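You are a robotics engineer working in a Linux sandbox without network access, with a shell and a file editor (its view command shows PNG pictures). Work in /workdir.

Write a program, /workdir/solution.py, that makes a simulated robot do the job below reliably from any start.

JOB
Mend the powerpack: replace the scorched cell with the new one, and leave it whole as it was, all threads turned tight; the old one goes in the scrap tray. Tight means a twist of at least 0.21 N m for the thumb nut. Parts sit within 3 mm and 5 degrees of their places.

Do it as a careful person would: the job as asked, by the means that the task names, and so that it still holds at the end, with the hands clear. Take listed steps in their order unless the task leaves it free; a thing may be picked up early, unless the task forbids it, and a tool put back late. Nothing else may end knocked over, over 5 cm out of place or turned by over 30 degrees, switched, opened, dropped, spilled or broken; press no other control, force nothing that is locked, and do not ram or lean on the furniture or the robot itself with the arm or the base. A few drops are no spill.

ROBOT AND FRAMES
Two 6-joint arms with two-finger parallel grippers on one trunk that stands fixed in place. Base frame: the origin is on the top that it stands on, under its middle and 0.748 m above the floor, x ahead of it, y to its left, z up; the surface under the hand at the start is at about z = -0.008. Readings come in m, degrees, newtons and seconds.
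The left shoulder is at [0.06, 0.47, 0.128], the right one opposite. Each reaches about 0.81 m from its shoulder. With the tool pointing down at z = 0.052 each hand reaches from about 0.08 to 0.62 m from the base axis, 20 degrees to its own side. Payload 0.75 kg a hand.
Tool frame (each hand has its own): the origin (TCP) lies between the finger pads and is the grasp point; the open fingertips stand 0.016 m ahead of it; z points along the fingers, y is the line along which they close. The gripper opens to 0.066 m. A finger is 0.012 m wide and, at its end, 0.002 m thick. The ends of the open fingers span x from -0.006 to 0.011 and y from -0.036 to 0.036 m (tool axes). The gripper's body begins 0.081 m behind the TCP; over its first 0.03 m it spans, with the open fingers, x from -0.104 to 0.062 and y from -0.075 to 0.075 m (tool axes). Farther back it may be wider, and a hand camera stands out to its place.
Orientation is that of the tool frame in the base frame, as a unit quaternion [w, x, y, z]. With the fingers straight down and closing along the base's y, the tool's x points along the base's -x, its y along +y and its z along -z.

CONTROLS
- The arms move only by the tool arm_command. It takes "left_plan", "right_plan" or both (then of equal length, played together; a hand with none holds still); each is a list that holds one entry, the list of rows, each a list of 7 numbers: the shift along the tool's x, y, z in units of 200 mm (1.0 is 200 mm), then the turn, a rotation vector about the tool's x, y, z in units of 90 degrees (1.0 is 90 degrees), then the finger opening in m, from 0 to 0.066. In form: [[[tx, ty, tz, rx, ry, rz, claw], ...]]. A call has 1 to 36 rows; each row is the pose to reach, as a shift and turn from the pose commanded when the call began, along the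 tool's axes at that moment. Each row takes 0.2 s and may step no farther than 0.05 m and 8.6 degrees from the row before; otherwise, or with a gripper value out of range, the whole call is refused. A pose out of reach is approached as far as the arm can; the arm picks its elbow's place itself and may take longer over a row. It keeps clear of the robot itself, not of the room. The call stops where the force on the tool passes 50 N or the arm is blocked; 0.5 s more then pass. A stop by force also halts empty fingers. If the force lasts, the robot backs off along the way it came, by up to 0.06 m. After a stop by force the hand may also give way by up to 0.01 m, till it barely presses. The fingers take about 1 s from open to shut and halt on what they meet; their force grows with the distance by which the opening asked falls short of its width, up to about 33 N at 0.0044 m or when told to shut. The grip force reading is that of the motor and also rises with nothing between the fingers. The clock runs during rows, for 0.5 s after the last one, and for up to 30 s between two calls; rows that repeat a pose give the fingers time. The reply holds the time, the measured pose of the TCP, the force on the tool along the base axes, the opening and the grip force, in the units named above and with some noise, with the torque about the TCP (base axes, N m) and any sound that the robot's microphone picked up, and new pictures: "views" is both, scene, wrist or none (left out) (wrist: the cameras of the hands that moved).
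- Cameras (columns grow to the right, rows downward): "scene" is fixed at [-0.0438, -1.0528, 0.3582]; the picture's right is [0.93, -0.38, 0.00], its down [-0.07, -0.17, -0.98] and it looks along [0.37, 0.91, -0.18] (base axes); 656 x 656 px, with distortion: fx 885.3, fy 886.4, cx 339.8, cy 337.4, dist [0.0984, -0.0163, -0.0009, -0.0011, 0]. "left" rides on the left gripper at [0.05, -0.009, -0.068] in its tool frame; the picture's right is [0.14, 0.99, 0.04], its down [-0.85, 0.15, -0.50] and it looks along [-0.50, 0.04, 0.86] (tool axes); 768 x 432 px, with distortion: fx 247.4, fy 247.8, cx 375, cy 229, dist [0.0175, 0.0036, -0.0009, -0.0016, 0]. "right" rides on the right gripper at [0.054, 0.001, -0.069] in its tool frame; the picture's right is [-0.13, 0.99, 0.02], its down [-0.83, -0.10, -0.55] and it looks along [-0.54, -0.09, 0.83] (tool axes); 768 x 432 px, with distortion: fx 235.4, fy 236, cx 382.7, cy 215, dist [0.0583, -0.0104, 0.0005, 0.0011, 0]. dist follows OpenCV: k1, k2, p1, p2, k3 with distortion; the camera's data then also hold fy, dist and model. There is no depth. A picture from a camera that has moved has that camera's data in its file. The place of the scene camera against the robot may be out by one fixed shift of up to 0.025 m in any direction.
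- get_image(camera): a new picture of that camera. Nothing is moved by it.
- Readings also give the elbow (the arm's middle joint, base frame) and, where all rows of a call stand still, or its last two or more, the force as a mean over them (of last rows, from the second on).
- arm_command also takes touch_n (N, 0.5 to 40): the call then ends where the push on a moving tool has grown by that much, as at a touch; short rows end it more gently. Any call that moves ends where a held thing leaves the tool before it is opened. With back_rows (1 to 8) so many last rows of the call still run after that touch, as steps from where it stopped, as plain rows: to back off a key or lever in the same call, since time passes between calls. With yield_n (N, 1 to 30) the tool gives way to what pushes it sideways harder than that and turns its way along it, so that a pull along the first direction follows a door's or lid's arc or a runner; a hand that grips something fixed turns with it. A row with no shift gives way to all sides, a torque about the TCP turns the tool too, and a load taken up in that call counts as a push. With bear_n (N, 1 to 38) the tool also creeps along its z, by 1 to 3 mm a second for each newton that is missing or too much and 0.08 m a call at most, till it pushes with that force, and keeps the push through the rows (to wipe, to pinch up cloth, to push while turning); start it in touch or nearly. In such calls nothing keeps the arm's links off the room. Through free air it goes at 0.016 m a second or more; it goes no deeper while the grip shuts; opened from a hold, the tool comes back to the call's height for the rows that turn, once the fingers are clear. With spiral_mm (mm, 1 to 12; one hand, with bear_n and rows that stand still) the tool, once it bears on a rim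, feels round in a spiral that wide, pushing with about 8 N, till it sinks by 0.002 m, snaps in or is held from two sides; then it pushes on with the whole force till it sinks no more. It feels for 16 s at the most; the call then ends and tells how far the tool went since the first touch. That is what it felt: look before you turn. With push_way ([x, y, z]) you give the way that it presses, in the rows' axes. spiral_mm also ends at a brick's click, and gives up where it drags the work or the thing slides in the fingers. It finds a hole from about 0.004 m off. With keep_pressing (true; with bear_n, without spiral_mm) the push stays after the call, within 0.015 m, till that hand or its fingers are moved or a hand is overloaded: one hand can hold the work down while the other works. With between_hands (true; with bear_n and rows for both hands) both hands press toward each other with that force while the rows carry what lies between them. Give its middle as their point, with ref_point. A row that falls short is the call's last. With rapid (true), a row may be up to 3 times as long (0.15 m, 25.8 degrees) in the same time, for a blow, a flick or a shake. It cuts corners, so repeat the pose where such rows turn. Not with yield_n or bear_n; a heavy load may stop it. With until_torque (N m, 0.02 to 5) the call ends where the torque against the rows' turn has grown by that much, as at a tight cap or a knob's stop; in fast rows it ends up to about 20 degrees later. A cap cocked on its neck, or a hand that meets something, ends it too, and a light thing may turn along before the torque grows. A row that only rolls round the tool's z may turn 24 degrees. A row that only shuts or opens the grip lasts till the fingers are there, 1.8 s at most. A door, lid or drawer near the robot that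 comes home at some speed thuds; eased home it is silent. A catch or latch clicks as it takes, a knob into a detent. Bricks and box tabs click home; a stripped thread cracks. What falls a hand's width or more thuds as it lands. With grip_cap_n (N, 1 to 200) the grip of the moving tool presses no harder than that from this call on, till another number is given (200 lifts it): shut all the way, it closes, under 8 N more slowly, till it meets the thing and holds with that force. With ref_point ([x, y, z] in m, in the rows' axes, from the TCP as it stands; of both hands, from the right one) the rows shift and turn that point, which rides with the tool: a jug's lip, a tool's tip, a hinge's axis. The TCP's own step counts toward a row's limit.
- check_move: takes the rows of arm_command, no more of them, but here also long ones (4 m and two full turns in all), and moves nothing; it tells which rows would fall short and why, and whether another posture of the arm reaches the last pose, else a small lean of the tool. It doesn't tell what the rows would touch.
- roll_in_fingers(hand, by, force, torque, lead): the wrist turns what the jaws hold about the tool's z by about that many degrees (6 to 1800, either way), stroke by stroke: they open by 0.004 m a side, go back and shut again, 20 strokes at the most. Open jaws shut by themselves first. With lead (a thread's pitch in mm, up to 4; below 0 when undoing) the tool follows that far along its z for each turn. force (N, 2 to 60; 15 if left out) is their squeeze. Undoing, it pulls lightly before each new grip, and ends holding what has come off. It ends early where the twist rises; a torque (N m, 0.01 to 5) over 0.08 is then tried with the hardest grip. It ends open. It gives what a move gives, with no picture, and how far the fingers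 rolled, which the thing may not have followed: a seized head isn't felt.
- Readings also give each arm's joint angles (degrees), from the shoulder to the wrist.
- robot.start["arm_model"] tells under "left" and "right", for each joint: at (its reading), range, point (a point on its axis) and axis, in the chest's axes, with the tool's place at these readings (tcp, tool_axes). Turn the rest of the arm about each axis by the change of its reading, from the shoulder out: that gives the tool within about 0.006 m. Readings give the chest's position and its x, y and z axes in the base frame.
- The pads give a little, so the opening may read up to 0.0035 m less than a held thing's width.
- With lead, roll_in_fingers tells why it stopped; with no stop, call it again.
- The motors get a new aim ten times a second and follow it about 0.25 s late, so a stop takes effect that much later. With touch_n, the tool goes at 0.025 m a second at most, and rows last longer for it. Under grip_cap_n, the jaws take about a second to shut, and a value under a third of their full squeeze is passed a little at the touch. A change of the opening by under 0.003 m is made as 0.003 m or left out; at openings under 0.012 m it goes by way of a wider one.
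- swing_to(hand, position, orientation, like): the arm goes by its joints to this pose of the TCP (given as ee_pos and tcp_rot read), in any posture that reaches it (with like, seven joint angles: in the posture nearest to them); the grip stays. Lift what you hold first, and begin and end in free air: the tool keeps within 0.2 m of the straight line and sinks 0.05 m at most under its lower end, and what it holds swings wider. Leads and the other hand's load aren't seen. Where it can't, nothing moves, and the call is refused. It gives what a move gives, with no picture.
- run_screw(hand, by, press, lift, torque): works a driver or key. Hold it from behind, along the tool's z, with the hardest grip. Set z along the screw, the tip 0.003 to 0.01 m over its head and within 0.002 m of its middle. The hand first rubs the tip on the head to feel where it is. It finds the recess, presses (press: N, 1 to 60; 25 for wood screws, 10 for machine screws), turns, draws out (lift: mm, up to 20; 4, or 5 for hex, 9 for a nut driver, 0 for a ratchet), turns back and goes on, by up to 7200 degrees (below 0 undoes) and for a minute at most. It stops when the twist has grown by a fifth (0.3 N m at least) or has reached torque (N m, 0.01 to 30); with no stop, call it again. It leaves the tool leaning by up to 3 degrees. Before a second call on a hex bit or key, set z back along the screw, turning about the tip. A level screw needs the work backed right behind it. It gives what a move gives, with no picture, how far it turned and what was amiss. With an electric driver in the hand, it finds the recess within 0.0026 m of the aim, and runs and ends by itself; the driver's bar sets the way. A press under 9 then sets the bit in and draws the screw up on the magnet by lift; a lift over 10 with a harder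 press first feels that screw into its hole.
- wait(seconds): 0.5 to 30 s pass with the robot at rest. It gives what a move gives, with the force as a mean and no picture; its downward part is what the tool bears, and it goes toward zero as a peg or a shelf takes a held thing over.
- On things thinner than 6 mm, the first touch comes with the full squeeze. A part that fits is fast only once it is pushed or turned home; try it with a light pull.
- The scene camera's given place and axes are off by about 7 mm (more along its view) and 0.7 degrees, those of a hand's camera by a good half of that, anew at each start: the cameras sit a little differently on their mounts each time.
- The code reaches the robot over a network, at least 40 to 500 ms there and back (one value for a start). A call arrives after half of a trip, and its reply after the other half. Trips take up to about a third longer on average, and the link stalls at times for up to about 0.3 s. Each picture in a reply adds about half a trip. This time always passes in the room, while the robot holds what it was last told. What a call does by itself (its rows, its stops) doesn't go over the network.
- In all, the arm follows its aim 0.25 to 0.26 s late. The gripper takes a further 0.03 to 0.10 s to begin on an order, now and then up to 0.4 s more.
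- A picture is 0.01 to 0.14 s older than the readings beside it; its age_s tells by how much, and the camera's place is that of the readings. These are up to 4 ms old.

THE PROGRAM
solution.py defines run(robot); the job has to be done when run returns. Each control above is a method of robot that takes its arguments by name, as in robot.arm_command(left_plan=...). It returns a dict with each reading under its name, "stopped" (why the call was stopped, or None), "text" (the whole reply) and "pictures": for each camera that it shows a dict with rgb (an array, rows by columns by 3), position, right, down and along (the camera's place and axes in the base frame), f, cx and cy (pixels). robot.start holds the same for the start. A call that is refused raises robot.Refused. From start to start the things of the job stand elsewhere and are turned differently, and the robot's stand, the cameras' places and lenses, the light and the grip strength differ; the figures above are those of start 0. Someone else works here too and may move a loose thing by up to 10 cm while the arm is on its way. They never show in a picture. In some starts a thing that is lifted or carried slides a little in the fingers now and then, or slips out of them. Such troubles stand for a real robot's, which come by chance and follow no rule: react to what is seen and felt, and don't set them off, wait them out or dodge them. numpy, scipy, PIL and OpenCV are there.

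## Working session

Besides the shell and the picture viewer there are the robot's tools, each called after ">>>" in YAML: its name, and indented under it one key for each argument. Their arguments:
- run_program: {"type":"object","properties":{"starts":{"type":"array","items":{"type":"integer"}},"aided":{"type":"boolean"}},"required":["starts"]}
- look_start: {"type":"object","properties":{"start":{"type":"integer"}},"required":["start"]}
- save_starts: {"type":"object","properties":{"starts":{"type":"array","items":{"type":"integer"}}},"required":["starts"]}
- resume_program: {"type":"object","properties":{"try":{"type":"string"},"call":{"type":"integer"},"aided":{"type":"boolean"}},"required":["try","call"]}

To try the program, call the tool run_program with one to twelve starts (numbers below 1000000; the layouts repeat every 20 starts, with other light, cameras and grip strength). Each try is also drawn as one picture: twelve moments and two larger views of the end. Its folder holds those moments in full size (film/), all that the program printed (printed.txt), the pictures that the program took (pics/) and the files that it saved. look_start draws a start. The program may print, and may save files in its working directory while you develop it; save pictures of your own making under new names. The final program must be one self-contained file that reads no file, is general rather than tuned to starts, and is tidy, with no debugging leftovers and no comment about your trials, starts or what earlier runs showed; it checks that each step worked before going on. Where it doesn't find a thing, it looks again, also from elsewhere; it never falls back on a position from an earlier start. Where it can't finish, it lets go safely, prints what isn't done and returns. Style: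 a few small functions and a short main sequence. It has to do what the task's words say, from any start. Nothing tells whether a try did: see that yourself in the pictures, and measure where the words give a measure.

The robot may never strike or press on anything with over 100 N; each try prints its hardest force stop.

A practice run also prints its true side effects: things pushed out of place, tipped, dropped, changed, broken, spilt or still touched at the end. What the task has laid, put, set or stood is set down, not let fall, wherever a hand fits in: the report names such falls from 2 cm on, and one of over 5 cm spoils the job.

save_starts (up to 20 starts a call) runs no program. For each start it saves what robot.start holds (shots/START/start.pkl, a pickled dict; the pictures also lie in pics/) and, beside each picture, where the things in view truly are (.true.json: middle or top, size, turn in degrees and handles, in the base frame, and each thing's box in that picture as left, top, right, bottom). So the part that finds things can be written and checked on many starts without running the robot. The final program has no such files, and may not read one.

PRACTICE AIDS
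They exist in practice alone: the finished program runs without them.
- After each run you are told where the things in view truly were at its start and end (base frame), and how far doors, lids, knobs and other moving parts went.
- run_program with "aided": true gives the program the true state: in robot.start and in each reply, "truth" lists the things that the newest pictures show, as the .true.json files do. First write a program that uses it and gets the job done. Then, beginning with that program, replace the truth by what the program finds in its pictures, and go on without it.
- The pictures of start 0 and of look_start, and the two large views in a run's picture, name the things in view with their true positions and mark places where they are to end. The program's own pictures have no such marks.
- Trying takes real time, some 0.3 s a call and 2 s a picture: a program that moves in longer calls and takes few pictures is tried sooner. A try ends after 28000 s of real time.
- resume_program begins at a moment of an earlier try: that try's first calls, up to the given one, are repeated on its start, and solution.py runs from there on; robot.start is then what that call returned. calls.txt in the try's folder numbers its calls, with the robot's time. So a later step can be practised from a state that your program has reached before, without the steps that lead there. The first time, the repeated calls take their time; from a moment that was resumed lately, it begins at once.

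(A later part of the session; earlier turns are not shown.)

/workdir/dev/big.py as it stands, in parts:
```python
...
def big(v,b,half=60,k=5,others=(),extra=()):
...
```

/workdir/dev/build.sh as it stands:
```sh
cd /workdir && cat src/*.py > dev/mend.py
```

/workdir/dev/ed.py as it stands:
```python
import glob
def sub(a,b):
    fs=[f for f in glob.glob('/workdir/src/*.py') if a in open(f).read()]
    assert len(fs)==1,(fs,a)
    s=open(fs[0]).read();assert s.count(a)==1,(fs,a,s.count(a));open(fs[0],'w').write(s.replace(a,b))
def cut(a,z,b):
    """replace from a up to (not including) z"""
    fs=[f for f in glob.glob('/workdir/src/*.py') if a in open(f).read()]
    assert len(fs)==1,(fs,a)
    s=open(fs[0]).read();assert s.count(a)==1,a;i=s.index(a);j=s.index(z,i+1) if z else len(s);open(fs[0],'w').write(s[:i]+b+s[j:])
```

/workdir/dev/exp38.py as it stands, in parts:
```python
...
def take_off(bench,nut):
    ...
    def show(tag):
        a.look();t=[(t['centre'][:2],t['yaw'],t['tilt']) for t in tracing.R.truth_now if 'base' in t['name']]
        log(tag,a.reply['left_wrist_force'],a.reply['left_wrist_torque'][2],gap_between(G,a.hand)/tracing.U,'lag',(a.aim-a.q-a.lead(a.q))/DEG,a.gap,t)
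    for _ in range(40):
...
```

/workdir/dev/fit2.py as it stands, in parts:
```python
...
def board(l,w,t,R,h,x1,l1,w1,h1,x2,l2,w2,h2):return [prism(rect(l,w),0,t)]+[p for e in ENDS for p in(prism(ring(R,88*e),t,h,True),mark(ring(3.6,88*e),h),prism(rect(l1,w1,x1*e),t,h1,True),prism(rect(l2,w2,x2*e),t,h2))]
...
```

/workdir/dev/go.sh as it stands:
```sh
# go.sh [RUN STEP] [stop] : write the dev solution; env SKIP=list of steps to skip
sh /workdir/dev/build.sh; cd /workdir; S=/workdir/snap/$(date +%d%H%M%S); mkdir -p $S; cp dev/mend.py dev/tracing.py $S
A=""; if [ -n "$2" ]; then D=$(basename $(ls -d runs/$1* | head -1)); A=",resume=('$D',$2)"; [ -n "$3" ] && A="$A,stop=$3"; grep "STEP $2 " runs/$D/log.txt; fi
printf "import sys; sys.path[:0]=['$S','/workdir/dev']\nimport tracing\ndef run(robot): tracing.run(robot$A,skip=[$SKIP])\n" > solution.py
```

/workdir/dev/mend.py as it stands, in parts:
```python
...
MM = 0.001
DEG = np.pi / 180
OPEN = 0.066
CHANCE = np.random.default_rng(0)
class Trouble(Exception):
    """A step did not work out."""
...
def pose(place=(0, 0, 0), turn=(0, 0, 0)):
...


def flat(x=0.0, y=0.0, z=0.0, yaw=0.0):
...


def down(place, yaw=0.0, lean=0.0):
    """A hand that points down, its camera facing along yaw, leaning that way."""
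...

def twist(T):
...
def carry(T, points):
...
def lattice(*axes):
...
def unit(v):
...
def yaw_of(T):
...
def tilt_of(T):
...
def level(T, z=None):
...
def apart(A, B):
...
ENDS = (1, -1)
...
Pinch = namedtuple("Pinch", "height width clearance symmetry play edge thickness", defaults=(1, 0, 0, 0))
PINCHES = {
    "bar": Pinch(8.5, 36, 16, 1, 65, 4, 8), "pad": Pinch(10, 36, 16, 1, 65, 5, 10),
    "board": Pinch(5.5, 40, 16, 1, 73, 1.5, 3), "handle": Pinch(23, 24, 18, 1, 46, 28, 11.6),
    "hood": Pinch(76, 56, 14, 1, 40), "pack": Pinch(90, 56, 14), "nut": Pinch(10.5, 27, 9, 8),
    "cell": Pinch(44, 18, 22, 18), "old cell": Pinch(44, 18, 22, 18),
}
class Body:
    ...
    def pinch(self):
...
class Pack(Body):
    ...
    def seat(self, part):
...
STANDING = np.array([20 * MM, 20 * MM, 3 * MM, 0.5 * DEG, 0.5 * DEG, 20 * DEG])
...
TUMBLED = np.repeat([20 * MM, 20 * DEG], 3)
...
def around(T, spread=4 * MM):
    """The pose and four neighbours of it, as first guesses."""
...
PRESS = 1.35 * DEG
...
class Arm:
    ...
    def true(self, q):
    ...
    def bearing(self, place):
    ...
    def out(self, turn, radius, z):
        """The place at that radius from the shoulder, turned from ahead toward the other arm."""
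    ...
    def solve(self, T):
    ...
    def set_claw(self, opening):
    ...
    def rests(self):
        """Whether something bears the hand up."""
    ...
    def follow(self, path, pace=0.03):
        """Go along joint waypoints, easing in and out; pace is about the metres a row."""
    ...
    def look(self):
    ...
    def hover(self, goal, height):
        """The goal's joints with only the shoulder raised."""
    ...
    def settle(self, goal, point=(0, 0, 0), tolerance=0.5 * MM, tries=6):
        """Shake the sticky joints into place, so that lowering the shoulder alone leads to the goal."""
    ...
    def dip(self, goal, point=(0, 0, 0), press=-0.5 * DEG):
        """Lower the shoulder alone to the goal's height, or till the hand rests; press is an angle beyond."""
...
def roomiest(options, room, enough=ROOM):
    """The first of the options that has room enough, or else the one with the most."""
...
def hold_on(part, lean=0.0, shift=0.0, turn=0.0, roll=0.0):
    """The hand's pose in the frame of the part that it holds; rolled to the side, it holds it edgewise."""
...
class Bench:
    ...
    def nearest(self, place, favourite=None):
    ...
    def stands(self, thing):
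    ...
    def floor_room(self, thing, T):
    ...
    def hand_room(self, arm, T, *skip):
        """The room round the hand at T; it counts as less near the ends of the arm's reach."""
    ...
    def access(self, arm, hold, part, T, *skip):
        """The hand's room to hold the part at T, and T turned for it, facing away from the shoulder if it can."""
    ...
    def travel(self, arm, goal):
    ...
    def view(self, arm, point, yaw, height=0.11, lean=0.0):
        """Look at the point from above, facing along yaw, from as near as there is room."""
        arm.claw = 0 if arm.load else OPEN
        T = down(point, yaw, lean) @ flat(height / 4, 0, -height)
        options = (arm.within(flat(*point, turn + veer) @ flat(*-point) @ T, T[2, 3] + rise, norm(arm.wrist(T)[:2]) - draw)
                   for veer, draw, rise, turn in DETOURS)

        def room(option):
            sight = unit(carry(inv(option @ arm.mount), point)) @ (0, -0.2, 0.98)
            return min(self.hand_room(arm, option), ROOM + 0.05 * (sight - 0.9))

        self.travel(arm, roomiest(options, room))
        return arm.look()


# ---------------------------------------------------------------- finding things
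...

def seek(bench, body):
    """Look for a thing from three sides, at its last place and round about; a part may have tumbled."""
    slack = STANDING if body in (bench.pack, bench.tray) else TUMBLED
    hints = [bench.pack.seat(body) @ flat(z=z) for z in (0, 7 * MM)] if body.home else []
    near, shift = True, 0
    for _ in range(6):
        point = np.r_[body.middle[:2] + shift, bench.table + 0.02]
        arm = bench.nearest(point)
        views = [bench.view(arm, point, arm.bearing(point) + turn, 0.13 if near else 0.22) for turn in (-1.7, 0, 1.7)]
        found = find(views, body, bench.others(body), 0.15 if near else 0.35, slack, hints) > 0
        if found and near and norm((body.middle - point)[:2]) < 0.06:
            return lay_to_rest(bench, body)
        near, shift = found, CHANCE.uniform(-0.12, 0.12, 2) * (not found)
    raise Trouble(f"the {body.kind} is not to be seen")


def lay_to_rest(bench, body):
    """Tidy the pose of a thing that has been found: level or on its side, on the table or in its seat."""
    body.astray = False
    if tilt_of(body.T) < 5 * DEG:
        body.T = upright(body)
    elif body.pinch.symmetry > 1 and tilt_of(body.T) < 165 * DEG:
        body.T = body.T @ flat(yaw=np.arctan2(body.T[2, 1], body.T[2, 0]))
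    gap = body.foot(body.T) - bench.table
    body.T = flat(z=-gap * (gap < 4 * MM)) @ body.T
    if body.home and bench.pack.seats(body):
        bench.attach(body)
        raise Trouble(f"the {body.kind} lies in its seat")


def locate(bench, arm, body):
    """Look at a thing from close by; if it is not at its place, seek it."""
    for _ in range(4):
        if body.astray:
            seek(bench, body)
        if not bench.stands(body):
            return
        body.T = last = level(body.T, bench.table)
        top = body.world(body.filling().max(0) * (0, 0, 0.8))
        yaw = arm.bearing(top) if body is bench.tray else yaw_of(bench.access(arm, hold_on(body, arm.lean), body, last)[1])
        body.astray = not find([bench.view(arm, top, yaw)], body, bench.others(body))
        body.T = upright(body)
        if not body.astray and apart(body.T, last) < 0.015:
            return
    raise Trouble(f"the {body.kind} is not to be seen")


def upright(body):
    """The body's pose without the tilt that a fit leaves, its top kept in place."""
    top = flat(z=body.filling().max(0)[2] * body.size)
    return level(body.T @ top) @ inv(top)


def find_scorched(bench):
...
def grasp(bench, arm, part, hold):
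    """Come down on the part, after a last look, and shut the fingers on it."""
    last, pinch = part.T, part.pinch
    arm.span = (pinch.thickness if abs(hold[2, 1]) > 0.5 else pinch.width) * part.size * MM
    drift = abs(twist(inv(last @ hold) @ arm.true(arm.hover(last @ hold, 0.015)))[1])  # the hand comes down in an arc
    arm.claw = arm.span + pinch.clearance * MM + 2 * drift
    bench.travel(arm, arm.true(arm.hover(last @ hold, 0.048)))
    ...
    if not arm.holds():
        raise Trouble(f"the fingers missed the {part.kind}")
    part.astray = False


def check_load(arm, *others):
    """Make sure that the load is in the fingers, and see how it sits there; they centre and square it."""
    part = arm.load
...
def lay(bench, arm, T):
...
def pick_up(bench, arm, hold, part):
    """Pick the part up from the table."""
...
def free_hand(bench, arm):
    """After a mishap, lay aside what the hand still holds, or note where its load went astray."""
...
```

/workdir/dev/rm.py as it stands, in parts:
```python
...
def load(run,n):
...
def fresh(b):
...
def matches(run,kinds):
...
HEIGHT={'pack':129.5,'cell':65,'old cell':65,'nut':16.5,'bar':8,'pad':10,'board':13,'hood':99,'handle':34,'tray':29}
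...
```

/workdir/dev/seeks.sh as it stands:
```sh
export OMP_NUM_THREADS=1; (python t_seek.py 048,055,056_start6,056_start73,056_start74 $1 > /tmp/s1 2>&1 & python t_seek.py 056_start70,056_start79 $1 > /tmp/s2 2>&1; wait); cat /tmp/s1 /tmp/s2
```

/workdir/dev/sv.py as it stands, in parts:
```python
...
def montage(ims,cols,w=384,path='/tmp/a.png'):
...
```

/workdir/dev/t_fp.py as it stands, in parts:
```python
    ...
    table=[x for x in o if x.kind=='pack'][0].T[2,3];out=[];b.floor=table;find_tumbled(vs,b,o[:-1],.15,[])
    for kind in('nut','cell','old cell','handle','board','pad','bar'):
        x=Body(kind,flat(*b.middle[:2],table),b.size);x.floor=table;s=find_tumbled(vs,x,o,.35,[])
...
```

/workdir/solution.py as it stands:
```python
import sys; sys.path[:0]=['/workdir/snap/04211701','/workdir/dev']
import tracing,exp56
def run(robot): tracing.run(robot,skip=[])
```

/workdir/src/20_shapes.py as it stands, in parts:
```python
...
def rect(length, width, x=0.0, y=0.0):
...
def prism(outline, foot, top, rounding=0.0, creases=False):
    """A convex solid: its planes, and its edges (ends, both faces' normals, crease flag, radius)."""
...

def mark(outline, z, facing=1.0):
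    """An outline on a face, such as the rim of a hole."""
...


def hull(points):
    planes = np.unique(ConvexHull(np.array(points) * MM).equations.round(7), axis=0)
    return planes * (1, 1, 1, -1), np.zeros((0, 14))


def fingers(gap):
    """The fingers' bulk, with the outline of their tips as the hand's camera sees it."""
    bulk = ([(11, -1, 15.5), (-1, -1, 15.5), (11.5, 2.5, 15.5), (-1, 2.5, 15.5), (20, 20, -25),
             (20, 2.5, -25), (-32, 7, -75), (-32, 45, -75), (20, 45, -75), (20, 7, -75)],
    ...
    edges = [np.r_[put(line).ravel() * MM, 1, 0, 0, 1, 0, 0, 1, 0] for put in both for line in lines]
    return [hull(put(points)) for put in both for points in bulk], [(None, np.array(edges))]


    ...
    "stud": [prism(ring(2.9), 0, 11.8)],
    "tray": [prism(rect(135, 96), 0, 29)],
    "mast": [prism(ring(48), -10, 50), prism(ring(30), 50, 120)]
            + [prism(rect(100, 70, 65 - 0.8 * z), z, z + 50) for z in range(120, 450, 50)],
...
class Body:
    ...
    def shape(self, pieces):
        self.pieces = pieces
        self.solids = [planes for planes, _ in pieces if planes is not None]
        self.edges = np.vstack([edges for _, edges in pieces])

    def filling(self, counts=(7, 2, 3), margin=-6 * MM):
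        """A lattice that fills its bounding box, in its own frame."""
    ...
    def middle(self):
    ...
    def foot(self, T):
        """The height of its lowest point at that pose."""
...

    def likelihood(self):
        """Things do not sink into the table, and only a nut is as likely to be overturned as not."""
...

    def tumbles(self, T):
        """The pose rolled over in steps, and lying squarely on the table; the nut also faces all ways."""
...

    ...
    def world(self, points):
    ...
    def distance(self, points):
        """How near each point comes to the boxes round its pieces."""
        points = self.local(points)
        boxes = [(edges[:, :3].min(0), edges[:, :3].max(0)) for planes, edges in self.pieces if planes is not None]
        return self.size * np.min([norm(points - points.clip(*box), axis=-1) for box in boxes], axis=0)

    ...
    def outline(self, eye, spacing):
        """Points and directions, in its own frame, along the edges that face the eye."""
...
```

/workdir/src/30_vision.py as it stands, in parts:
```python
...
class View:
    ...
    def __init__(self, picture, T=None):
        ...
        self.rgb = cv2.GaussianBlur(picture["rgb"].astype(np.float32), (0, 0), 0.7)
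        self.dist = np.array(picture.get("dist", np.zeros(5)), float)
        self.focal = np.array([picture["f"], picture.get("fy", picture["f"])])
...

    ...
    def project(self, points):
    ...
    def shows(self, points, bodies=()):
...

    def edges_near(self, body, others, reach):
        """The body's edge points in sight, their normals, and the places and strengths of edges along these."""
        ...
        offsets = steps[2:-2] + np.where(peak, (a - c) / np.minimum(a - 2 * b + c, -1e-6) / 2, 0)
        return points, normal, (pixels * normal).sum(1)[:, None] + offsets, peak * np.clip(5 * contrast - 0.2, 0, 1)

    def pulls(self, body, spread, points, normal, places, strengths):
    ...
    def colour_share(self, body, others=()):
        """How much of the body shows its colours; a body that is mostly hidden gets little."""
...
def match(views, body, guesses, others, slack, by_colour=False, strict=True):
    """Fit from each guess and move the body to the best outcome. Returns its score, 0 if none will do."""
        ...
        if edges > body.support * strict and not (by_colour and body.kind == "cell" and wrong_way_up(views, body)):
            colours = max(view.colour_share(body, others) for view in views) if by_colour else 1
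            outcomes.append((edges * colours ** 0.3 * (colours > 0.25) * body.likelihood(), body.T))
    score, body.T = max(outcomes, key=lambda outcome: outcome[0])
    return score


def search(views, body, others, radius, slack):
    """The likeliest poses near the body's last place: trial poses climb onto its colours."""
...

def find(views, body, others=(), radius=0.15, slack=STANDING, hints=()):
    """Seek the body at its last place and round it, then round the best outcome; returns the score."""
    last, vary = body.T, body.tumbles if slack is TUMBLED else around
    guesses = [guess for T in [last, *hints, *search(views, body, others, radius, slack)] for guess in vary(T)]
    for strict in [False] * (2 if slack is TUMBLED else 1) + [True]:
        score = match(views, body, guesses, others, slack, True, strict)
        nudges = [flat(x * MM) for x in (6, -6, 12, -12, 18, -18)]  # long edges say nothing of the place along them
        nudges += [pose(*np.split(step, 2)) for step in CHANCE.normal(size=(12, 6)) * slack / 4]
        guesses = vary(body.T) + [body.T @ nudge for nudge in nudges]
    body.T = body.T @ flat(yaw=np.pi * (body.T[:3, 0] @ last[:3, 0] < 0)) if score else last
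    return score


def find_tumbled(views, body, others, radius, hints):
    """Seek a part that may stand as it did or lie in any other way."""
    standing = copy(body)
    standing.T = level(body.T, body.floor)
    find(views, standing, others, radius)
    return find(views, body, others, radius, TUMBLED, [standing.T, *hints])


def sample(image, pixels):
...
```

View /tmp/a.png

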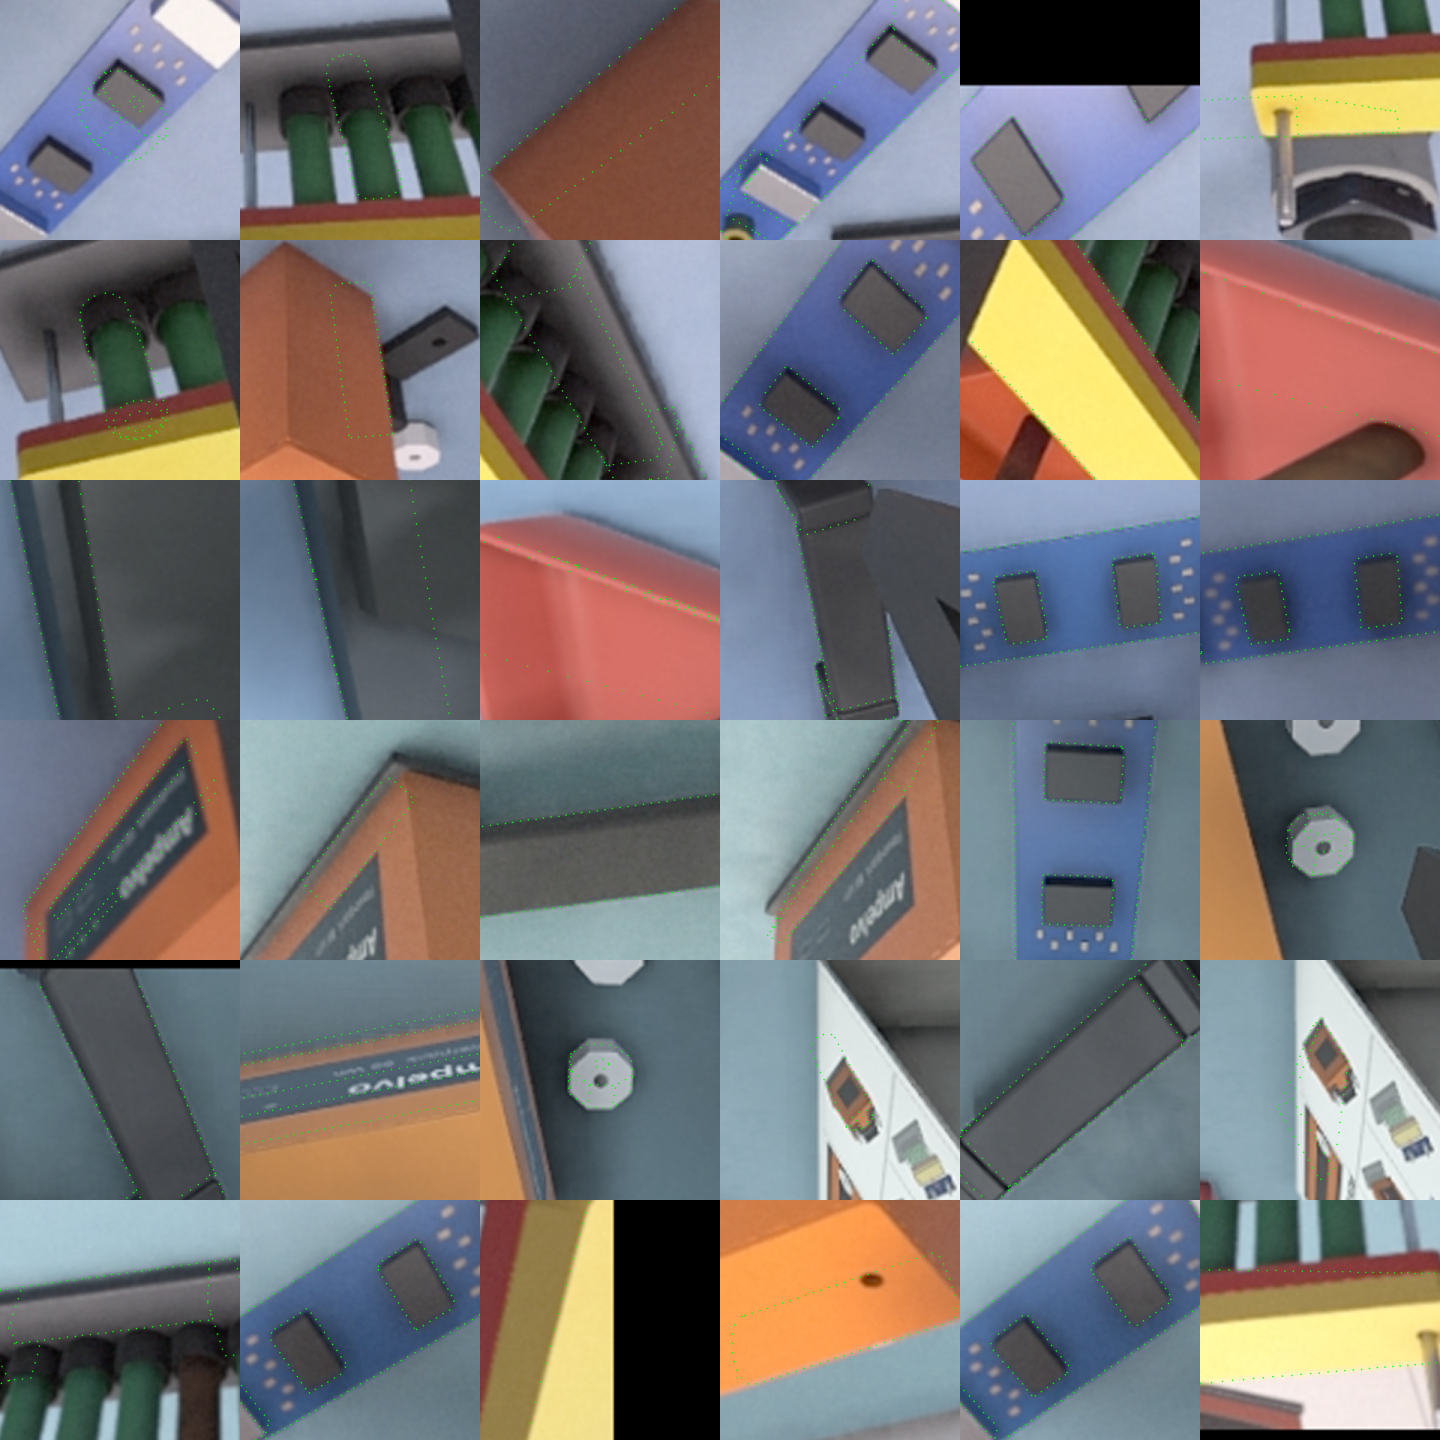

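```bash
cd /workdir/dev; python - <<'E'
from rm import *
ims=[]
from big import big
for r in('056_start73','056_start79','056_start61','056_start74','056_start70','056_start71'):
    for n,v,m in list(matches(r,['tray']))[-1:]:
        fresh(m[0]);ims.append(big(v,m[0],130,2));print([(t['name'],t['size']) for t in v.truth if 'scrap' in t['name'] or 'base' in t['name']],round(m[-1],2))
montage(ims[:4],4,400)
E
```

```text
[('powerpack base', [0.208, 0.068, 0.122]), ('pack scrap', [0.124, 0.087]), ('scrap tray', [0.13, 0.093, 0.028])] 0.7
[('powerpack base', [0.216, 0.071, 0.127]), ('pack scrap', [0.126, 0.089]), ('scrap tray', [0.132, 0.094, 0.03])] 0.63
[('powerpack base', [0.227, 0.074, 0.134]), ('pack scrap', [0.13, 0.091]), ('scrap tray', [0.136, 0.097, 0.029])] 0.75
[('powerpack base', [0.218, 0.071, 0.128]), ('pack scrap', [0.132, 0.091]), ('scrap tray', [0.138, 0.097, 0.028])] 0.7
[('powerpack base', [0.237, 0.077, 0.139]), ('pack scrap', [0.129, 0.089])] 0.83
[('powerpack base', [0.209, 0.068, 0.123]), ('pack scrap', [0.13, 0.093])] 0.84
```

View /tmp/a.png

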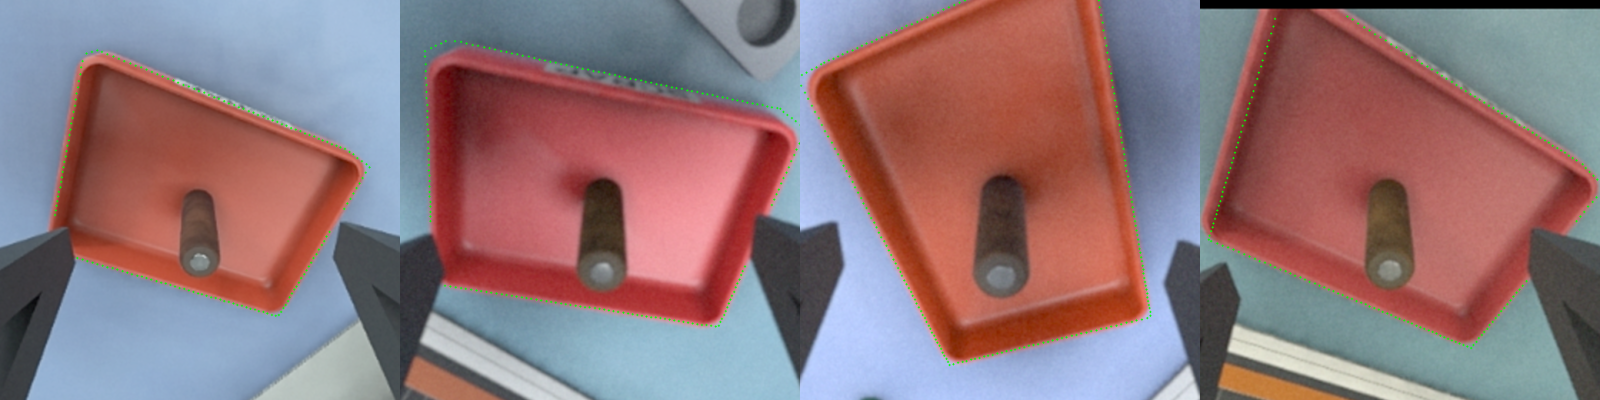

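```bash
cd /workdir/dev; python - <<'E'
from ed import *
sub('''def mark(outline''','''def bulk(outline, foot, top):
    """A solid whose edges are not looked for."""
    planes, edges = prism(outline, foot, top)
    return planes, edges * (np.arange(14) < 6)


def mark(outline''')
sub('''    bulk = ([(11, -1''','''    mass = ([(11, -1''')
sub('for points in bulk]','for points in mass]')
sub('''    "tray": [prism(rect(135, 96), 0, 29)],
''','''    "tray": [(None, prism(rect(135, 96), 0, 29)[1])]
            + [bulk(wall, 0, 29) for e in ENDS for wall in (rect(3, 96, 66 * e), rect(135, 3, 0, 46.5 * e))],
''')
cut('    def likelihood(self):','    def tumbles(','''    def likelihood(self, others):
        """Things sink neither into the table nor into each other, and only a nut is as likely overturned as not."""
        sunk = max(self.floor - 4 * MM - self.foot(self.T), 0)
        inside = sum((other.distance(self.world(self.filling())) == 0).mean() for other in others)
        socket = 0.34 * (self.kind == "cell" and tilt_of(self.T) < 10 * DEG)
        return np.exp(-sunk / 0.03 - 2 * max(inside - socket, 0) - 0.1 * tilt_of(self.T) * (self.kind != "nut"))

''')
sub('''            colours = max(view.colour_share(body, others) for view in views) if by_colour else 1
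            outcomes.append((edges * colours ** 0.3 * (colours > 0.25) * body.likelihood(), body.T))
''','''            if by_colour:
                colours = max(view.colour_share(body, others) for view in views)
                edges *= colours ** 0.3 * (colours > 0.25) * body.likelihood(others)
            outcomes.append((edges, body.T))
''')
sub('''        self.solids = [planes for planes, _ in pieces if planes is not None]
''','''        self.solids = [planes for planes, _ in pieces if planes is not None]
        self.boxes = [(edges[:, :3].min(0), edges[:, :3].max(0)) for planes, edges in pieces if planes is not None]
''')
sub('''        boxes = [(edges[:, :3].min(0), edges[:, :3].max(0)) for planes, edges in self.pieces if planes is not None]
        return self.size * np.min([norm(points - points.clip(*box), axis=-1) for box in boxes], axis=0)''','''        return self.size * np.min([norm(points - points.clip(*box), axis=-1) for box in self.boxes], axis=0)''')
sub('''        self.dist = np.array(picture.get''','''        self.known = np.zeros(self.rgb.shape[:2], np.uint8)
        self.dist = np.array(picture.get''')
sub('''    def edges_near(self''','''    def account_for(self, bodies):
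        """Mark the edges that belong to these bodies, so that they count little toward another."""
        self.known[:] = 0
        for body in bodies:
            points = body.world(body.outline(self.eye, 3 / self.focal[0])[0])
            for pixel in self.project(points[self.shows(points, bodies)]).round().astype(int):
                cv2.circle(self.known, pixel.tolist(), 3, 1, -1)

    def edges_near(self''')
sub('''        return points, normal, (pixels * normal).sum(1)[:, None] + offsets, peak * np.clip(5 * contrast - 0.2, 0, 1)
''','''        strengths = peak * np.clip(5 * contrast - 0.2, 0, 1) * (1 - 0.7 * sample(self.known, grid[:, 2:-2]))
        return points, normal, (pixels * normal).sum(1)[:, None] + offsets, strengths
''')
sub('''    last, vary = body.T, body.tumbles if slack is TUMBLED else around
''','''    last, vary = body.T, body.tumbles if slack is TUMBLED else around
    for view in views:
        view.account_for(others)
''')
E
sh build.sh; sed -i "s/for kind in('nut','cell','old cell','handle','board','pad','bar'):/for kind in [k for k in('nut','cell','old cell','handle','board','pad','bar') if k=='nut' or k not in [y.kind for y in o]]:/; s/        if s:/        if s>.2:/" t_fp.py
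export OMP_NUM_THREADS=1; (timeout 570 python t_fp.py 055,056_start6,056_start73 /tmp/i1 > /tmp/s1 2>&1 & timeout 570 python t_fp.py 056_start70,056_start79,056_start74 /tmp/i2 > /tmp/s2 2>&1; wait); cat /tmp/s1 /tmp/s2
```

```text
Traceback (most recent call last):
  File "/workdir/dev/t_fp.py", line 6, in <module>
    vs=[mkview(load(r,k)[0]) for k in(n-2,n-1,n)];b,T0,g,o,a,k,s=load(r,n)[1][-1];o=[*o,b]
        ~~~~~~^^^^^^^^^^^^^^
  File "/workdir/dev/rm.py", line 16, in mkview
    v.blinds=[Body('fingers',D['hand'],pieces=fingers(D['gap'])[0])]
              ~~~~^^^^^^^^^^^^^^^^^^^^^^^^^^^^^^^^^^^^^^^^^^^^^^^^^
  File "/workdir/dev/mend.py", line 217, in __init__
    self.shape(pieces or SHAPES[kind])
    ~~~~~~~~~~^^^^^^^^^^^^^^^^^^^^^^^^
  File "/workdir/dev/mend.py", line 222, in shape
    self.boxes = [(edges[:, :3].min(0), edges[:, :3].max(0)) for planes, edges in pieces if planes is not None]
                   ~~~~~~~~~~~~~~~~^^^
ValueError: zero-size array to reduction operation minimum which has no identity
Traceback (most recent call last):
  File "/workdir/dev/t_fp.py", line 6, in <module>
    vs=[mkview(load(r,k)[0]) for k in(n-2,n-1,n)];b,T0,g,o,a,k,s=load(r,n)[1][-1];o=[*o,b]
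        ~~~~~~^^^^^^^^^^^^^^
  File "/workdir/dev/rm.py", line 16, in mkview
    v.blinds=[Body('fingers',D['hand'],pieces=fingers(D['gap'])[0])]
              ~~~~^^^^^^^^^^^^^^^^^^^^^^^^^^^^^^^^^^^^^^^^^^^^^^^^^
  File "/workdir/dev/mend.py", line 217, in __init__
    self.shape(pieces or SHAPES[kind])
    ~~~~~~~~~~^^^^^^^^^^^^^^^^^^^^^^^^
  File "/workdir/dev/mend.py", line 222, in shape
    self.boxes = [(edges[:, :3].min(0), edges[:, :3].max(0)) for planes, edges in pieces if planes is not None]
                   ~~~~~~~~~~~~~~~~^^^
ValueError: zero-size array to reduction operation minimum which has no identity
```

```bash
cd /workdir/dev; python - <<'E'
from ed import *
cut('def bulk(outline','def mark(','')
cut('def hull(points)','def fingers(','''def hull(points):
    """A convex solid whose edges are not looked for."""
    points = np.array(points) * MM
    planes = np.unique(ConvexHull(points).equations.round(7), axis=0)
    return planes * (1, 1, 1, -1), np.c_[points, points, np.zeros((len(points), 8))]


''')
sub('    mass = ([(11, -1','    bulk = ([(11, -1');sub('for points in mass]','for points in bulk]')
sub('''            + [bulk(wall, 0, 29) for e in ENDS for wall in (rect(3, 96, 66 * e), rect(135, 3, 0, 46.5 * e))],
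''','''            + [hull(lattice(xs, ys, (0, 29)) * (e, e, 1))
               for e in ENDS for xs, ys in (((64, 67), (-48, 48)), ((-67, 67), (45, 48)))],
''')
E
sh build.sh
export OMP_NUM_THREADS=1; (timeout 570 python t_fp.py 055,056_start6,056_start73 /tmp/i1 > /tmp/s1 2>&1 & timeout 570 python t_fp.py 056_start70,056_start79,056_start74 /tmp/i2 > /tmp/s2 2>&1; wait); cat /tmp/s1 /tmp/s2 | tail -20
```

```text
055_start66 97 []
055_start66 100 []
055_start77 75 []
056_start69 54 []
056_start73 102 []
056_start70 106 []
056_start70 122 []
056_start70 125 ['bar 0.24 [411. 160.  72.] t128']
056_start79 54 ['pad 0.22 [441. 145.  64.] t71']
056_start79 120 []
056_start74 107 ['bar 0.31 [391. 191.  26.] t122']
```

```bash
cd /workdir/dev; sh seeks.sh 2; cat > t_find.py <<'E'
"""re-run recorded single-view finds: t_find.py runs"""
from rm import *
import time,collections
rng=np.random.default_rng(1);S=collections.defaultdict(list);t=time.time();N=0
for r in sys.argv[1].split(','):
    last=None
    for n,v,(b,T0,g,o,a,k,s) in matches(r,list(HEIGHT)):
        if len(a)<2 or not a[1] or a[0][3]>.01 or a[0][0]<.01 or (n,b.kind)==last:continue
        last=n,b.kind;fresh(b);[fresh(x) for x in o];ref=load(r,n)[1][-1][0].T
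        if b.floor>-1 and r[:3]=='056':b.floor+=4*MM
        for moved in(0,1):
            b.T=flat(*unit(rng.normal(size=2))*rng.uniform(.01,.1)*moved)@T0@flat(yaw=rng.normal()*.1*moved);T1=b.T
            s2=find([v],b,o);d=norm(b.middle[:2]-carry(ref,b.filling().mean(0)*b.size)[:2])*1e3;N+=1
            if not moved:S[b.kind].append((s,s2))
            if d>2 or not s2:print(r,n,b.kind,moved,f'{s:.2f}->{s2:.2f} {d:.1f}mm',twist(inv(ref)@T1)[:2]*1e3,flush=True)
for k,x in S.items():print(k,np.min(x,0).round(2).tolist(),np.mean(x,0).round(2).tolist(),end='; ')
print((time.time()-t)/N)
E
export OMP_NUM_THREADS=1; (timeout 400 python t_find.py 055_start66,056_start73,056_start78 > /tmp/s1 2>&1 & timeout 400 python t_find.py 056_start70,056_start79,055_start63 > /tmp/s2 2>&1; wait); cat /tmp/s1 /tmp/s2
```

```text
048_start52 128 nut 90 0.65 0.65 15.4s
048_start52 134 nut 90 0.79 0.78 13.6s
055_start66 97 board 0 0.72 0.73 10.5s
055_start66 100 board 0 0.65 0.65 11.3s
055_start77 75 cell 0 0.68 0.68 6.8s
056_start69 54 board 0 0.73 0.73 11.6s
056_start73 102 board 0 0.67 0.68 11.2s
056_start74 107 handle 0 0.70 0.70 10.7s
056_start70 106 board 0 0.74 0.74 13.4s
056_start70 119 hood 0 0.87 0.87 11.1s
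056_start70 122 hood 0 0.89 0.89 10.4s
056_start70 125 hood 0 0.83 0.83 10.1s
056_start70 128 hood 0 0.89 0.89 11.3s
056_start70 134 hood 89 0.70 0.70 8.8s
056_start70 137 hood 89 0.64 0.64 10.4s
056_start79 54 board 0 0.65 0.65 12.9s
056_start79 120 board 0 0.64 0.64 13.0s
055_start66 37 pack 1 0.70->0.60 3.7mm [  7.1 -15.4]
055_start66 68 tray 1 0.58->0.60 7.9mm [13.2  9.7]
055_start66 71 cell 0 0.60->0.62 2.6mm [-4.9  3.6]
055_start66 71 cell 1 0.60->0.59 2.6mm [73.3  8.1]
055_start66 122 pack 1 0.78->0.69 10.1mm [-44.5 -73. ]
055_start66 128 pack 1 0.69->0.61 3.5mm [ 43.2 -71.7]
055_start66 138 pack 0 0.62->0.73 11.2mm [-1.5 -1.7]
055_start66 138 pack 1 0.62->0.73 11.1mm [-20.5  19.4]
055_start66 139 pack 0 0.59->0.63 11.6mm [-0.8  0.3]
055_start66 139 pack 1 0.59->0.00 43.0mm [-39.3  17.6]
056_start73 68 tray 0 0.51->0.72 6.1mm [-10.2   2.7]
056_start73 68 tray 1 0.51->0.72 6.1mm [6.9 7.8]
056_start78 70 tray 0 0.64->0.67 6.4mm [-0.4  3.7]
056_start78 70 tray 1 0.64->0.66 2.3mm [ 16.4 -25.6]
pack [0.59, 0.63] [0.79, 0.79]; tray [0.51, 0.58] [0.63, 0.69]; cell [0.48, 0.49] [0.65, 0.66]; bar [0.95, 0.95] [0.96, 0.96]; pad [0.95, 0.95] [0.96, 0.96]; board [0.66, 0.67] [0.72, 0.72]; hood [0.95, 0.95] [0.96, 0.96]; handle [0.62, 0.62] [0.67, 0.68]; nut [0.79, 0.8] [0.86, 0.86]; old cell [0.62, 0.64] [0.7, 0.71]; 1.408308278000544
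056_start70 61 pack 1 0.65->0.59 27.0mm [-23.7   7.1]
056_start70 70 tray 0 0.77->0.82 4.4mm [9.1 0.6]
056_start70 70 tray 1 0.77->0.82 4.4mm [-17.4 -43. ]
056_start70 72 tray 1 0.81->0.70 2.5mm [-12.1 -27.8]
056_start70 83 pack 1 0.57->0.53 27.0mm [-37.1 -37.2]
056_start79 67 pack 1 0.67->0.56 24.6mm [ 46.8 -54. ]
056_start79 69 pack 1 0.67->0.53 49.1mm [  2.5 -57.4]
056_start79 76 tray 1 0.59->0.54 8.2mm [ 3.4 20.2]
056_start79 79 pack 1 0.68->0.50 49.1mm [-33.5  66.3]
056_start79 85 pack 1 0.66->0.52 49.2mm [-9.9 27.1]
055_start63 30 pack 1 0.76->0.00 78.0mm [75.6 19.6]
055_start63 31 pack 1 0.76->0.00 57.8mm [-35.6  45.7]
055_start63 71 pack 1 0.47->0.00 50.1mm [ 44.5 -22.8]
055_start63 129 pack 1 0.61->0.50 41.3mm [-60.9   3. ]
055_start63 131 pack 1 0.67->0.00 29.2mm [-18.9  23.3]
pack [0.47, 0.46] [0.77, 0.77]; old cell [0.67, 0.68] [0.71, 0.7]; tray [0.59, 0.57] [0.72, 0.73]; cell [0.55, 0.49] [0.64, 0.63]; bar [0.88, 0.89] [0.95, 0.95]; pad [0.88, 0.91] [0.96, 0.97]; board [0.7, 0.7] [0.73, 0.73]; hood [0.97, 0.93] [0.97, 0.95]; handle [0.63, 0.63] [0.67, 0.68]; nut [0.87, 0.87] [0.88, 0.88]; 1.4181362941485494
```

```bash
cd /workdir/dev; python - <<'E'
from ed import *
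cut('def find(views','def find_tumbled(','''def find(views, body, others=(), radius=0.15, slack=STANDING, hints=()):
    """Seek the body at its last place and round it, then round the best outcome; returns the score."""
    last, vary = body.T, body.tumbles if slack is TUMBLED else around
    for view in views:
        view.account_for(others)
    places = [last, *hints, *search(views, body, others, radius, slack)]
    scores = [0, match(views, body, [guess for T in places for guess in vary(T)], others, slack, True, strict=False)]
    reach = 0.8 * body.edges[:, 0].max()  # long edges say nothing of the place along them
    while scores[-1] > scores[-2] + 0.03:
        nudges = [flat(x) for x in np.arange(-reach, reach, 6 * MM)]
        nudges += [pose(*np.split(step, 2)) for step in CHANCE.normal(size=(12, 6)) * slack / 4]
        guesses = vary(body.T) + [body.T @ nudge for nudge in nudges]
        scores.append(match(views, body, guesses, others, slack, True, strict=False))
    score = match(views, body, [body.T], others, slack, True)
    body.T = body.T @ flat(yaw=np.pi * (body.T[:3, 0] @ last[:3, 0] < 0)) if score else last
    return score


''')
E
sh build.sh; sed -i 's/if d>2 or not s2/if d>3 and b.kind!="tray" or not s2/' t_find.py
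export OMP_NUM_THREADS=1; (timeout 570 python t_find.py 055_start66,056_start70 > /tmp/s1 2>&1 & timeout 570 python t_find.py 056_start79,055_start63 > /tmp/s2 2>&1; wait); cat /tmp/s1 /tmp/s2
```

```text
055_start66 128 pack 1 0.69->0.61 11.8mm [ 43.2 -71.7]
055_start66 138 pack 0 0.62->0.75 11.3mm [-1.5 -1.7]
055_start66 138 pack 1 0.62->0.75 11.2mm [-20.5  19.4]
055_start66 139 pack 0 0.59->0.65 11.6mm [-0.8  0.3]
055_start66 139 pack 1 0.59->0.65 11.6mm [-39.3  17.6]
056_start70 83 pack 1 0.57->0.55 107.8mm [-65.5   4.4]
pack [0.57, 0.57] [0.77, 0.78]; tray [0.58, 0.58] [0.71, 0.74]; cell [0.48, 0.48] [0.6, 0.6]; bar [0.95, 0.95] [0.97, 0.97]; pad [0.96, 0.96] [0.97, 0.97]; board [0.71, 0.71] [0.76, 0.76]; hood [0.97, 0.94] [0.97, 0.96]; handle [0.64, 0.64] [0.69, 0.7]; nut [0.87, 0.87] [0.89, 0.89]; old cell [0.67, 0.68] [0.7, 0.69]; 2.8207765107744196
056_start79 76 tray 1 0.59->0.00 78.5mm [-64.9 -44.1]
055_start63 30 pack 1 0.76->0.00 85.1mm [ 40.6 -74.6]
055_start63 31 pack 1 0.76->0.00 68.4mm [-68.1   6.3]
055_start63 59 pack 1 0.56->0.54 26.1mm [-27.5  -6.2]
055_start63 71 pack 1 0.47->0.43 26.2mm [ 34.9 -61.9]
055_start63 131 pack 1 0.67->0.00 81.7mm [ 65.7 -48.1]
pack [0.47, 0.45] [0.78, 0.77]; board [0.7, 0.7] [0.73, 0.73]; old cell [0.68, 0.69] [0.72, 0.7]; tray [0.59, 0.49] [0.68, 0.66]; cell [0.61, 0.59] [0.67, 0.67]; bar [0.88, 0.89] [0.93, 0.93]; pad [0.88, 0.93] [0.96, 0.96]; hood [0.97, 0.93] [0.97, 0.95]; handle [0.63, 0.64] [0.67, 0.68]; nut [0.87, 0.87] [0.88, 0.88]; 2.4850922971963882
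```

```bash
cd /workdir/dev; python - <<'E'
import cv2,numpy as np
ims=[cv2.imread(f'/workdir/runs/{r}/ov/{n}.jpg') for r,n in(('056_start70',83),('055_start63',59),('055_start63',71),('055_start63',131))]
cv2.imwrite('/tmp/a.png',np.hstack([cv2.resize(i[:330,240:540],None,fx=1.33*1.0,fy=1.33) for i in ims]))
E
```

```text
(no output)
```

View /tmp/a.png

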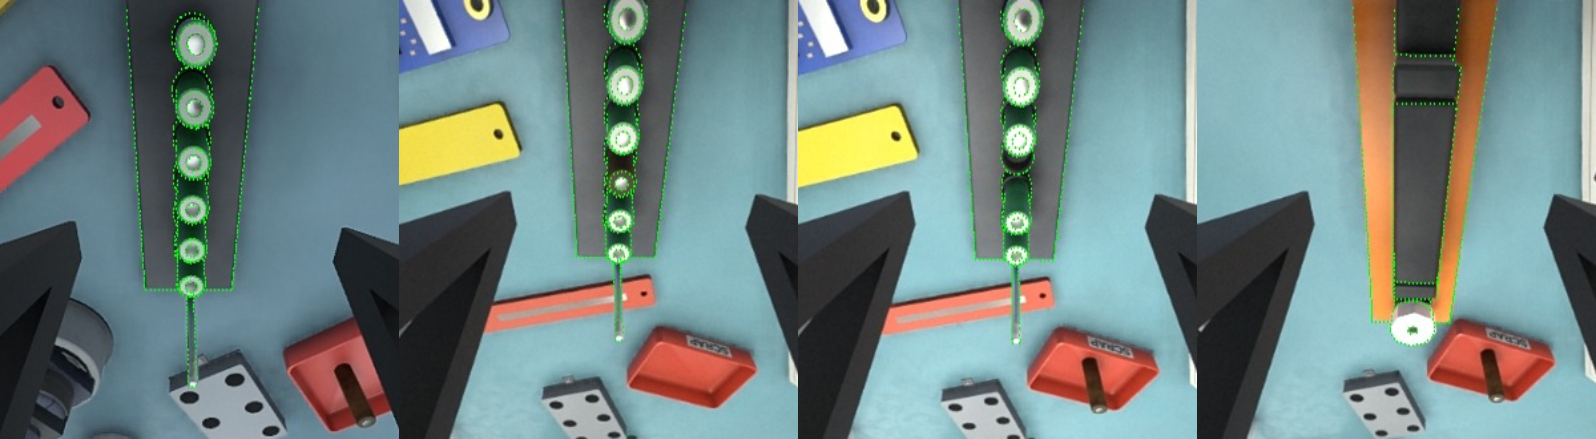

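```bash
cd /workdir/dev; cat > t_held.py <<'E'
from rm import *
import collections
S=collections.defaultdict(list)
for r in sys.argv[1].split(','):
    seen=collections.Counter()
    for n,v,(b,T0,g,o,a,k,s) in matches(r,['bar','pad','board','handle','hood']):
        if a[0][0]>.0002 or b.T[2,3]>.06 or seen[b.kind]>=1 or n<75:continue
        seen[b.kind]+=1;fresh(b);ref=b.T;b.floor=-1;out=[]
        for dx in(0,-60,-30,30,60):
            b.T=T1=ref@flat(dx*MM);s2=find([v],b,());out.append(f'{s2:.2f}/{twist(inv(ref)@b.T)[0]*1e3:.0f}')
            ok=(bool(s2) and apart(b.T,T1)>.012)==(dx!=0);S[b.kind,dx].append(ok)
            if not ok:out[-1]+='!'
        if '!' in ''.join(out):print(r,n,b.kind,*out,flush=True)
print({k:f'{sum(x)}/{len(x)}' for k,x in S.items() if not all(x)},len(S))
E
export OMP_NUM_THREADS=1; (timeout 570 python t_held.py 055_start66,056_start70,056_start71,056_start78,056_start61,056_start74 > /tmp/s1 2>&1 & timeout 570 python t_held.py 056_start79,055_start63,055_start68,055_start72,055_start77,056_start69 > /tmp/s2 2>&1; wait); cat /tmp/s1 /tmp/s2
```

```text
055_start66 103 board 0.56/-0 0.56/-0 0.32/-0 0.56/-0 0.00/60!
056_start70 115 hood 0.99/-0 0.99/-0 0.99/-0 0.98/30! 0.99/-0
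056_start71 103 hood 0.95/0 0.95/-15 0.95/5 0.95/30! 0.60/-6
056_start78 96 board 0.60/0 0.60/0 0.60/0 0.32/-1 0.00/60!
{('board', 60): '4/6', ('hood', 30): '4/6'} 25
056_start79 94 pad 0.61/-57! 0.88/-58! 0.62/-57 0.62/-57 0.61/-57
056_start79 116 board 0.35/-1 0.40/-13 0.40/-13 0.28/-1 0.00/60!
055_start68 104 hood 0.98/-0 0.98/-0 0.98/-0 0.97/30! 0.98/-0
055_start77 107 hood 0.98/0 0.98/11 0.98/0 0.98/30! 0.98/0
056_start69 113 hood 0.98/-0 0.98/-0 0.98/-0 0.98/30! 0.98/-0
{('pad', 0): '5/6', ('pad', -60): '5/6', ('board', 60): '5/6', ('hood', 30): '2/5'} 25
```

```bash
cd /workdir/dev; python - <<'E'
from ed import *
cut('def seek(bench','def lay_to_rest(','''def seek(bench, body):
    """Look for a thing from three sides, at its last place and round about; a part may have tumbled."""
    hints = [bench.pack.seat(body) @ flat(z=z) for z in (0, 7 * MM)] if body.home else []
    others, near, shift = bench.others(body), True, 0
    for _ in range(8):
        last, point = body.T, np.r_[body.middle[:2] + shift, bench.table + 0.02]
        arm, (height, radius) = bench.nearest(point), (0.13, 0.15) if near else (0.22, 0.35)
        views = [bench.view(arm, point, arm.bearing(point) + turn, height) for turn in (-1.7, 0, 1.7)]
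        if body in (bench.pack, bench.tray):
            found = find(views, body, others, radius) > 0
        else:
            found = find_tumbled(views, body, others, radius, hints) > 0.33
        if found and near and norm((body.middle - point)[:2]) < 0.06:
            return lay_to_rest(bench, body)
        body.T, near, shift = (body.T, True, 0) if found else (last, False, CHANCE.uniform(-0.12, 0.12, 2))
    raise Trouble(f"the {body.kind} is not to be seen")


''')
cut('def locate(bench','def upright(','''def locate(bench, arm, body):
    """Look at a thing from close by; if it is not at its place, seek it."""
    for _ in range(4):
        sought, others = body.astray, bench.others(body)
        if sought:
            seek(bench, body)
        if not bench.stands(body):
            return
        body.T = last = level(body.T, bench.table)
        top = body.world(body.filling().max(0) * (0, 0, 0.8))
        if body is bench.tray:
            views = [bench.view(arm, top, arm.bearing(top))]
        else:
            views = [bench.view(arm, top, yaw_of(bench.access(arm, hold_on(body, arm.lean), body, last)[1]))]
        seen = match(views, body, around(last), others, STANDING) if sought else find(views, body, others)
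        body.T = upright(body)
        body.astray = not seen or apart(body.T, last) > 0.018
        if not body.astray:
            return
    raise Trouble(f"the {body.kind} is not to be seen")


''')
sub('''        arm.claw = 0 if arm.load else OPEN
''','')
sub('''        self.travel(arm, roomiest(options, room))
''','''        self.travel(arm, roomiest(options, room))
        if arm.claw < OPEN and not arm.load:
            arm.set_claw(OPEN)
''')
sub('''        raise Trouble(f"the fingers missed the {part.kind}")
''','''        raise Trouble(f"the fingers missed the {part.kind}")
    ghost = copy(part)
    if pinch.play and bench.stands(part):  # a plate that has moved along itself still comes between the fingers
        if find([arm.look()], ghost, bench.others(part)) and apart(ghost.T, part.T) > 0.012:
            raise Trouble(f"the {part.kind} has moved")
''')
E
cat > exp57.py <<'E'
import mend,tracing,numpy as np
from mend import *
def tr(a,b):
    v=a.look();t=min([t for t in v.truth if b.kind in t['name']] or [dict(centre=np.zeros(3),yaw=0,tilt=0)],key=lambda t:norm(t['centre'][:2]-b.T[:2,3]));return np.r_[np.array(t['centre'])*1e3,t['yaw'],t['tilt']]
def put_on(B,part):
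    a=B.left;bar,pad,board,hood,handle=B.pack.layers;old=PINCHES['board']
    for w,sh in((22,20),(30,55)):
        try:
            PINCHES['board']=old;mend.locate(B,a,board);PINCHES['board']=Pinch(11.5,w,14,1,73,1.5,3)
            T=board.T;mend.pick_up(B,a,hold_on(board,0,-sh*np.sign(board.T[0,0])),board);print('held',w,a.gap,tr(a,board));mend.lay(B,a,T)
        except Trouble as e:print(w,e,a.gap);mend.free_hand(B,a);board.astray=False
    PINCHES['board']=old
    for b,z,lean,depth in((board,3,0,6),(pad,10,0,6),(bar,8,0,6),(bar,8,25,6),(bar,8,0,3),(B.pack.nuts[0],17,0,6),(handle,34,0,6),(hood,99,0,6)):
        try:
            mend.locate(B,a,b);t0=tr(a,b);p=b.world((0,8*MM*(b.kind=='nut'),z*MM))
            way=max((0.025*np.array([np.cos(x),np.sin(x)]) for x in np.arange(0,6.2,.5)),key=lambda w:B.floor_room(b,flat(*w)@b.T))
            T=roomiest([down(p,a.bearing(p)+y,lean*DEG)@flat(-5*MM,0,-15.5*MM) for y in(0,.7,-.7,1.4,-1.4,2.1,-2.1)],lambda T:B.hand_room(a,T,b))
            a.claw=0;B.travel(a,a.true(a.hover(T,.03)));a.settle(T);a.dip(T,press=PRESS);h=a.hand;r=a.rests()
            a.follow([a.solve(flat(*way*k,-depth*MM)@h) for k in np.linspace(0,1,4)],0.006);F=a.reply['left_wrist_force'];h2=a.hand
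            a.follow([a.hover(a.hand,.05)]);a.set_claw(OPEN)
            print(b.kind,lean,depth,r,'way',way*1e3,'hand',(h2-h)[:3,3]*1e3,'part',tr(a,b)-t0,F);b.T=flat(*way*.5)@b.T
        except Trouble as e:print(b.kind,e)
    raise tracing.Abort
mend.put_on=put_on
E
sh go.sh 056_start73 11; cd ..; sed -i 's/^import tracing/import tracing,exp57/' solution.py
```

```text
[318 p76]  === STEP 11 put_on bar t1014 cpu167
```

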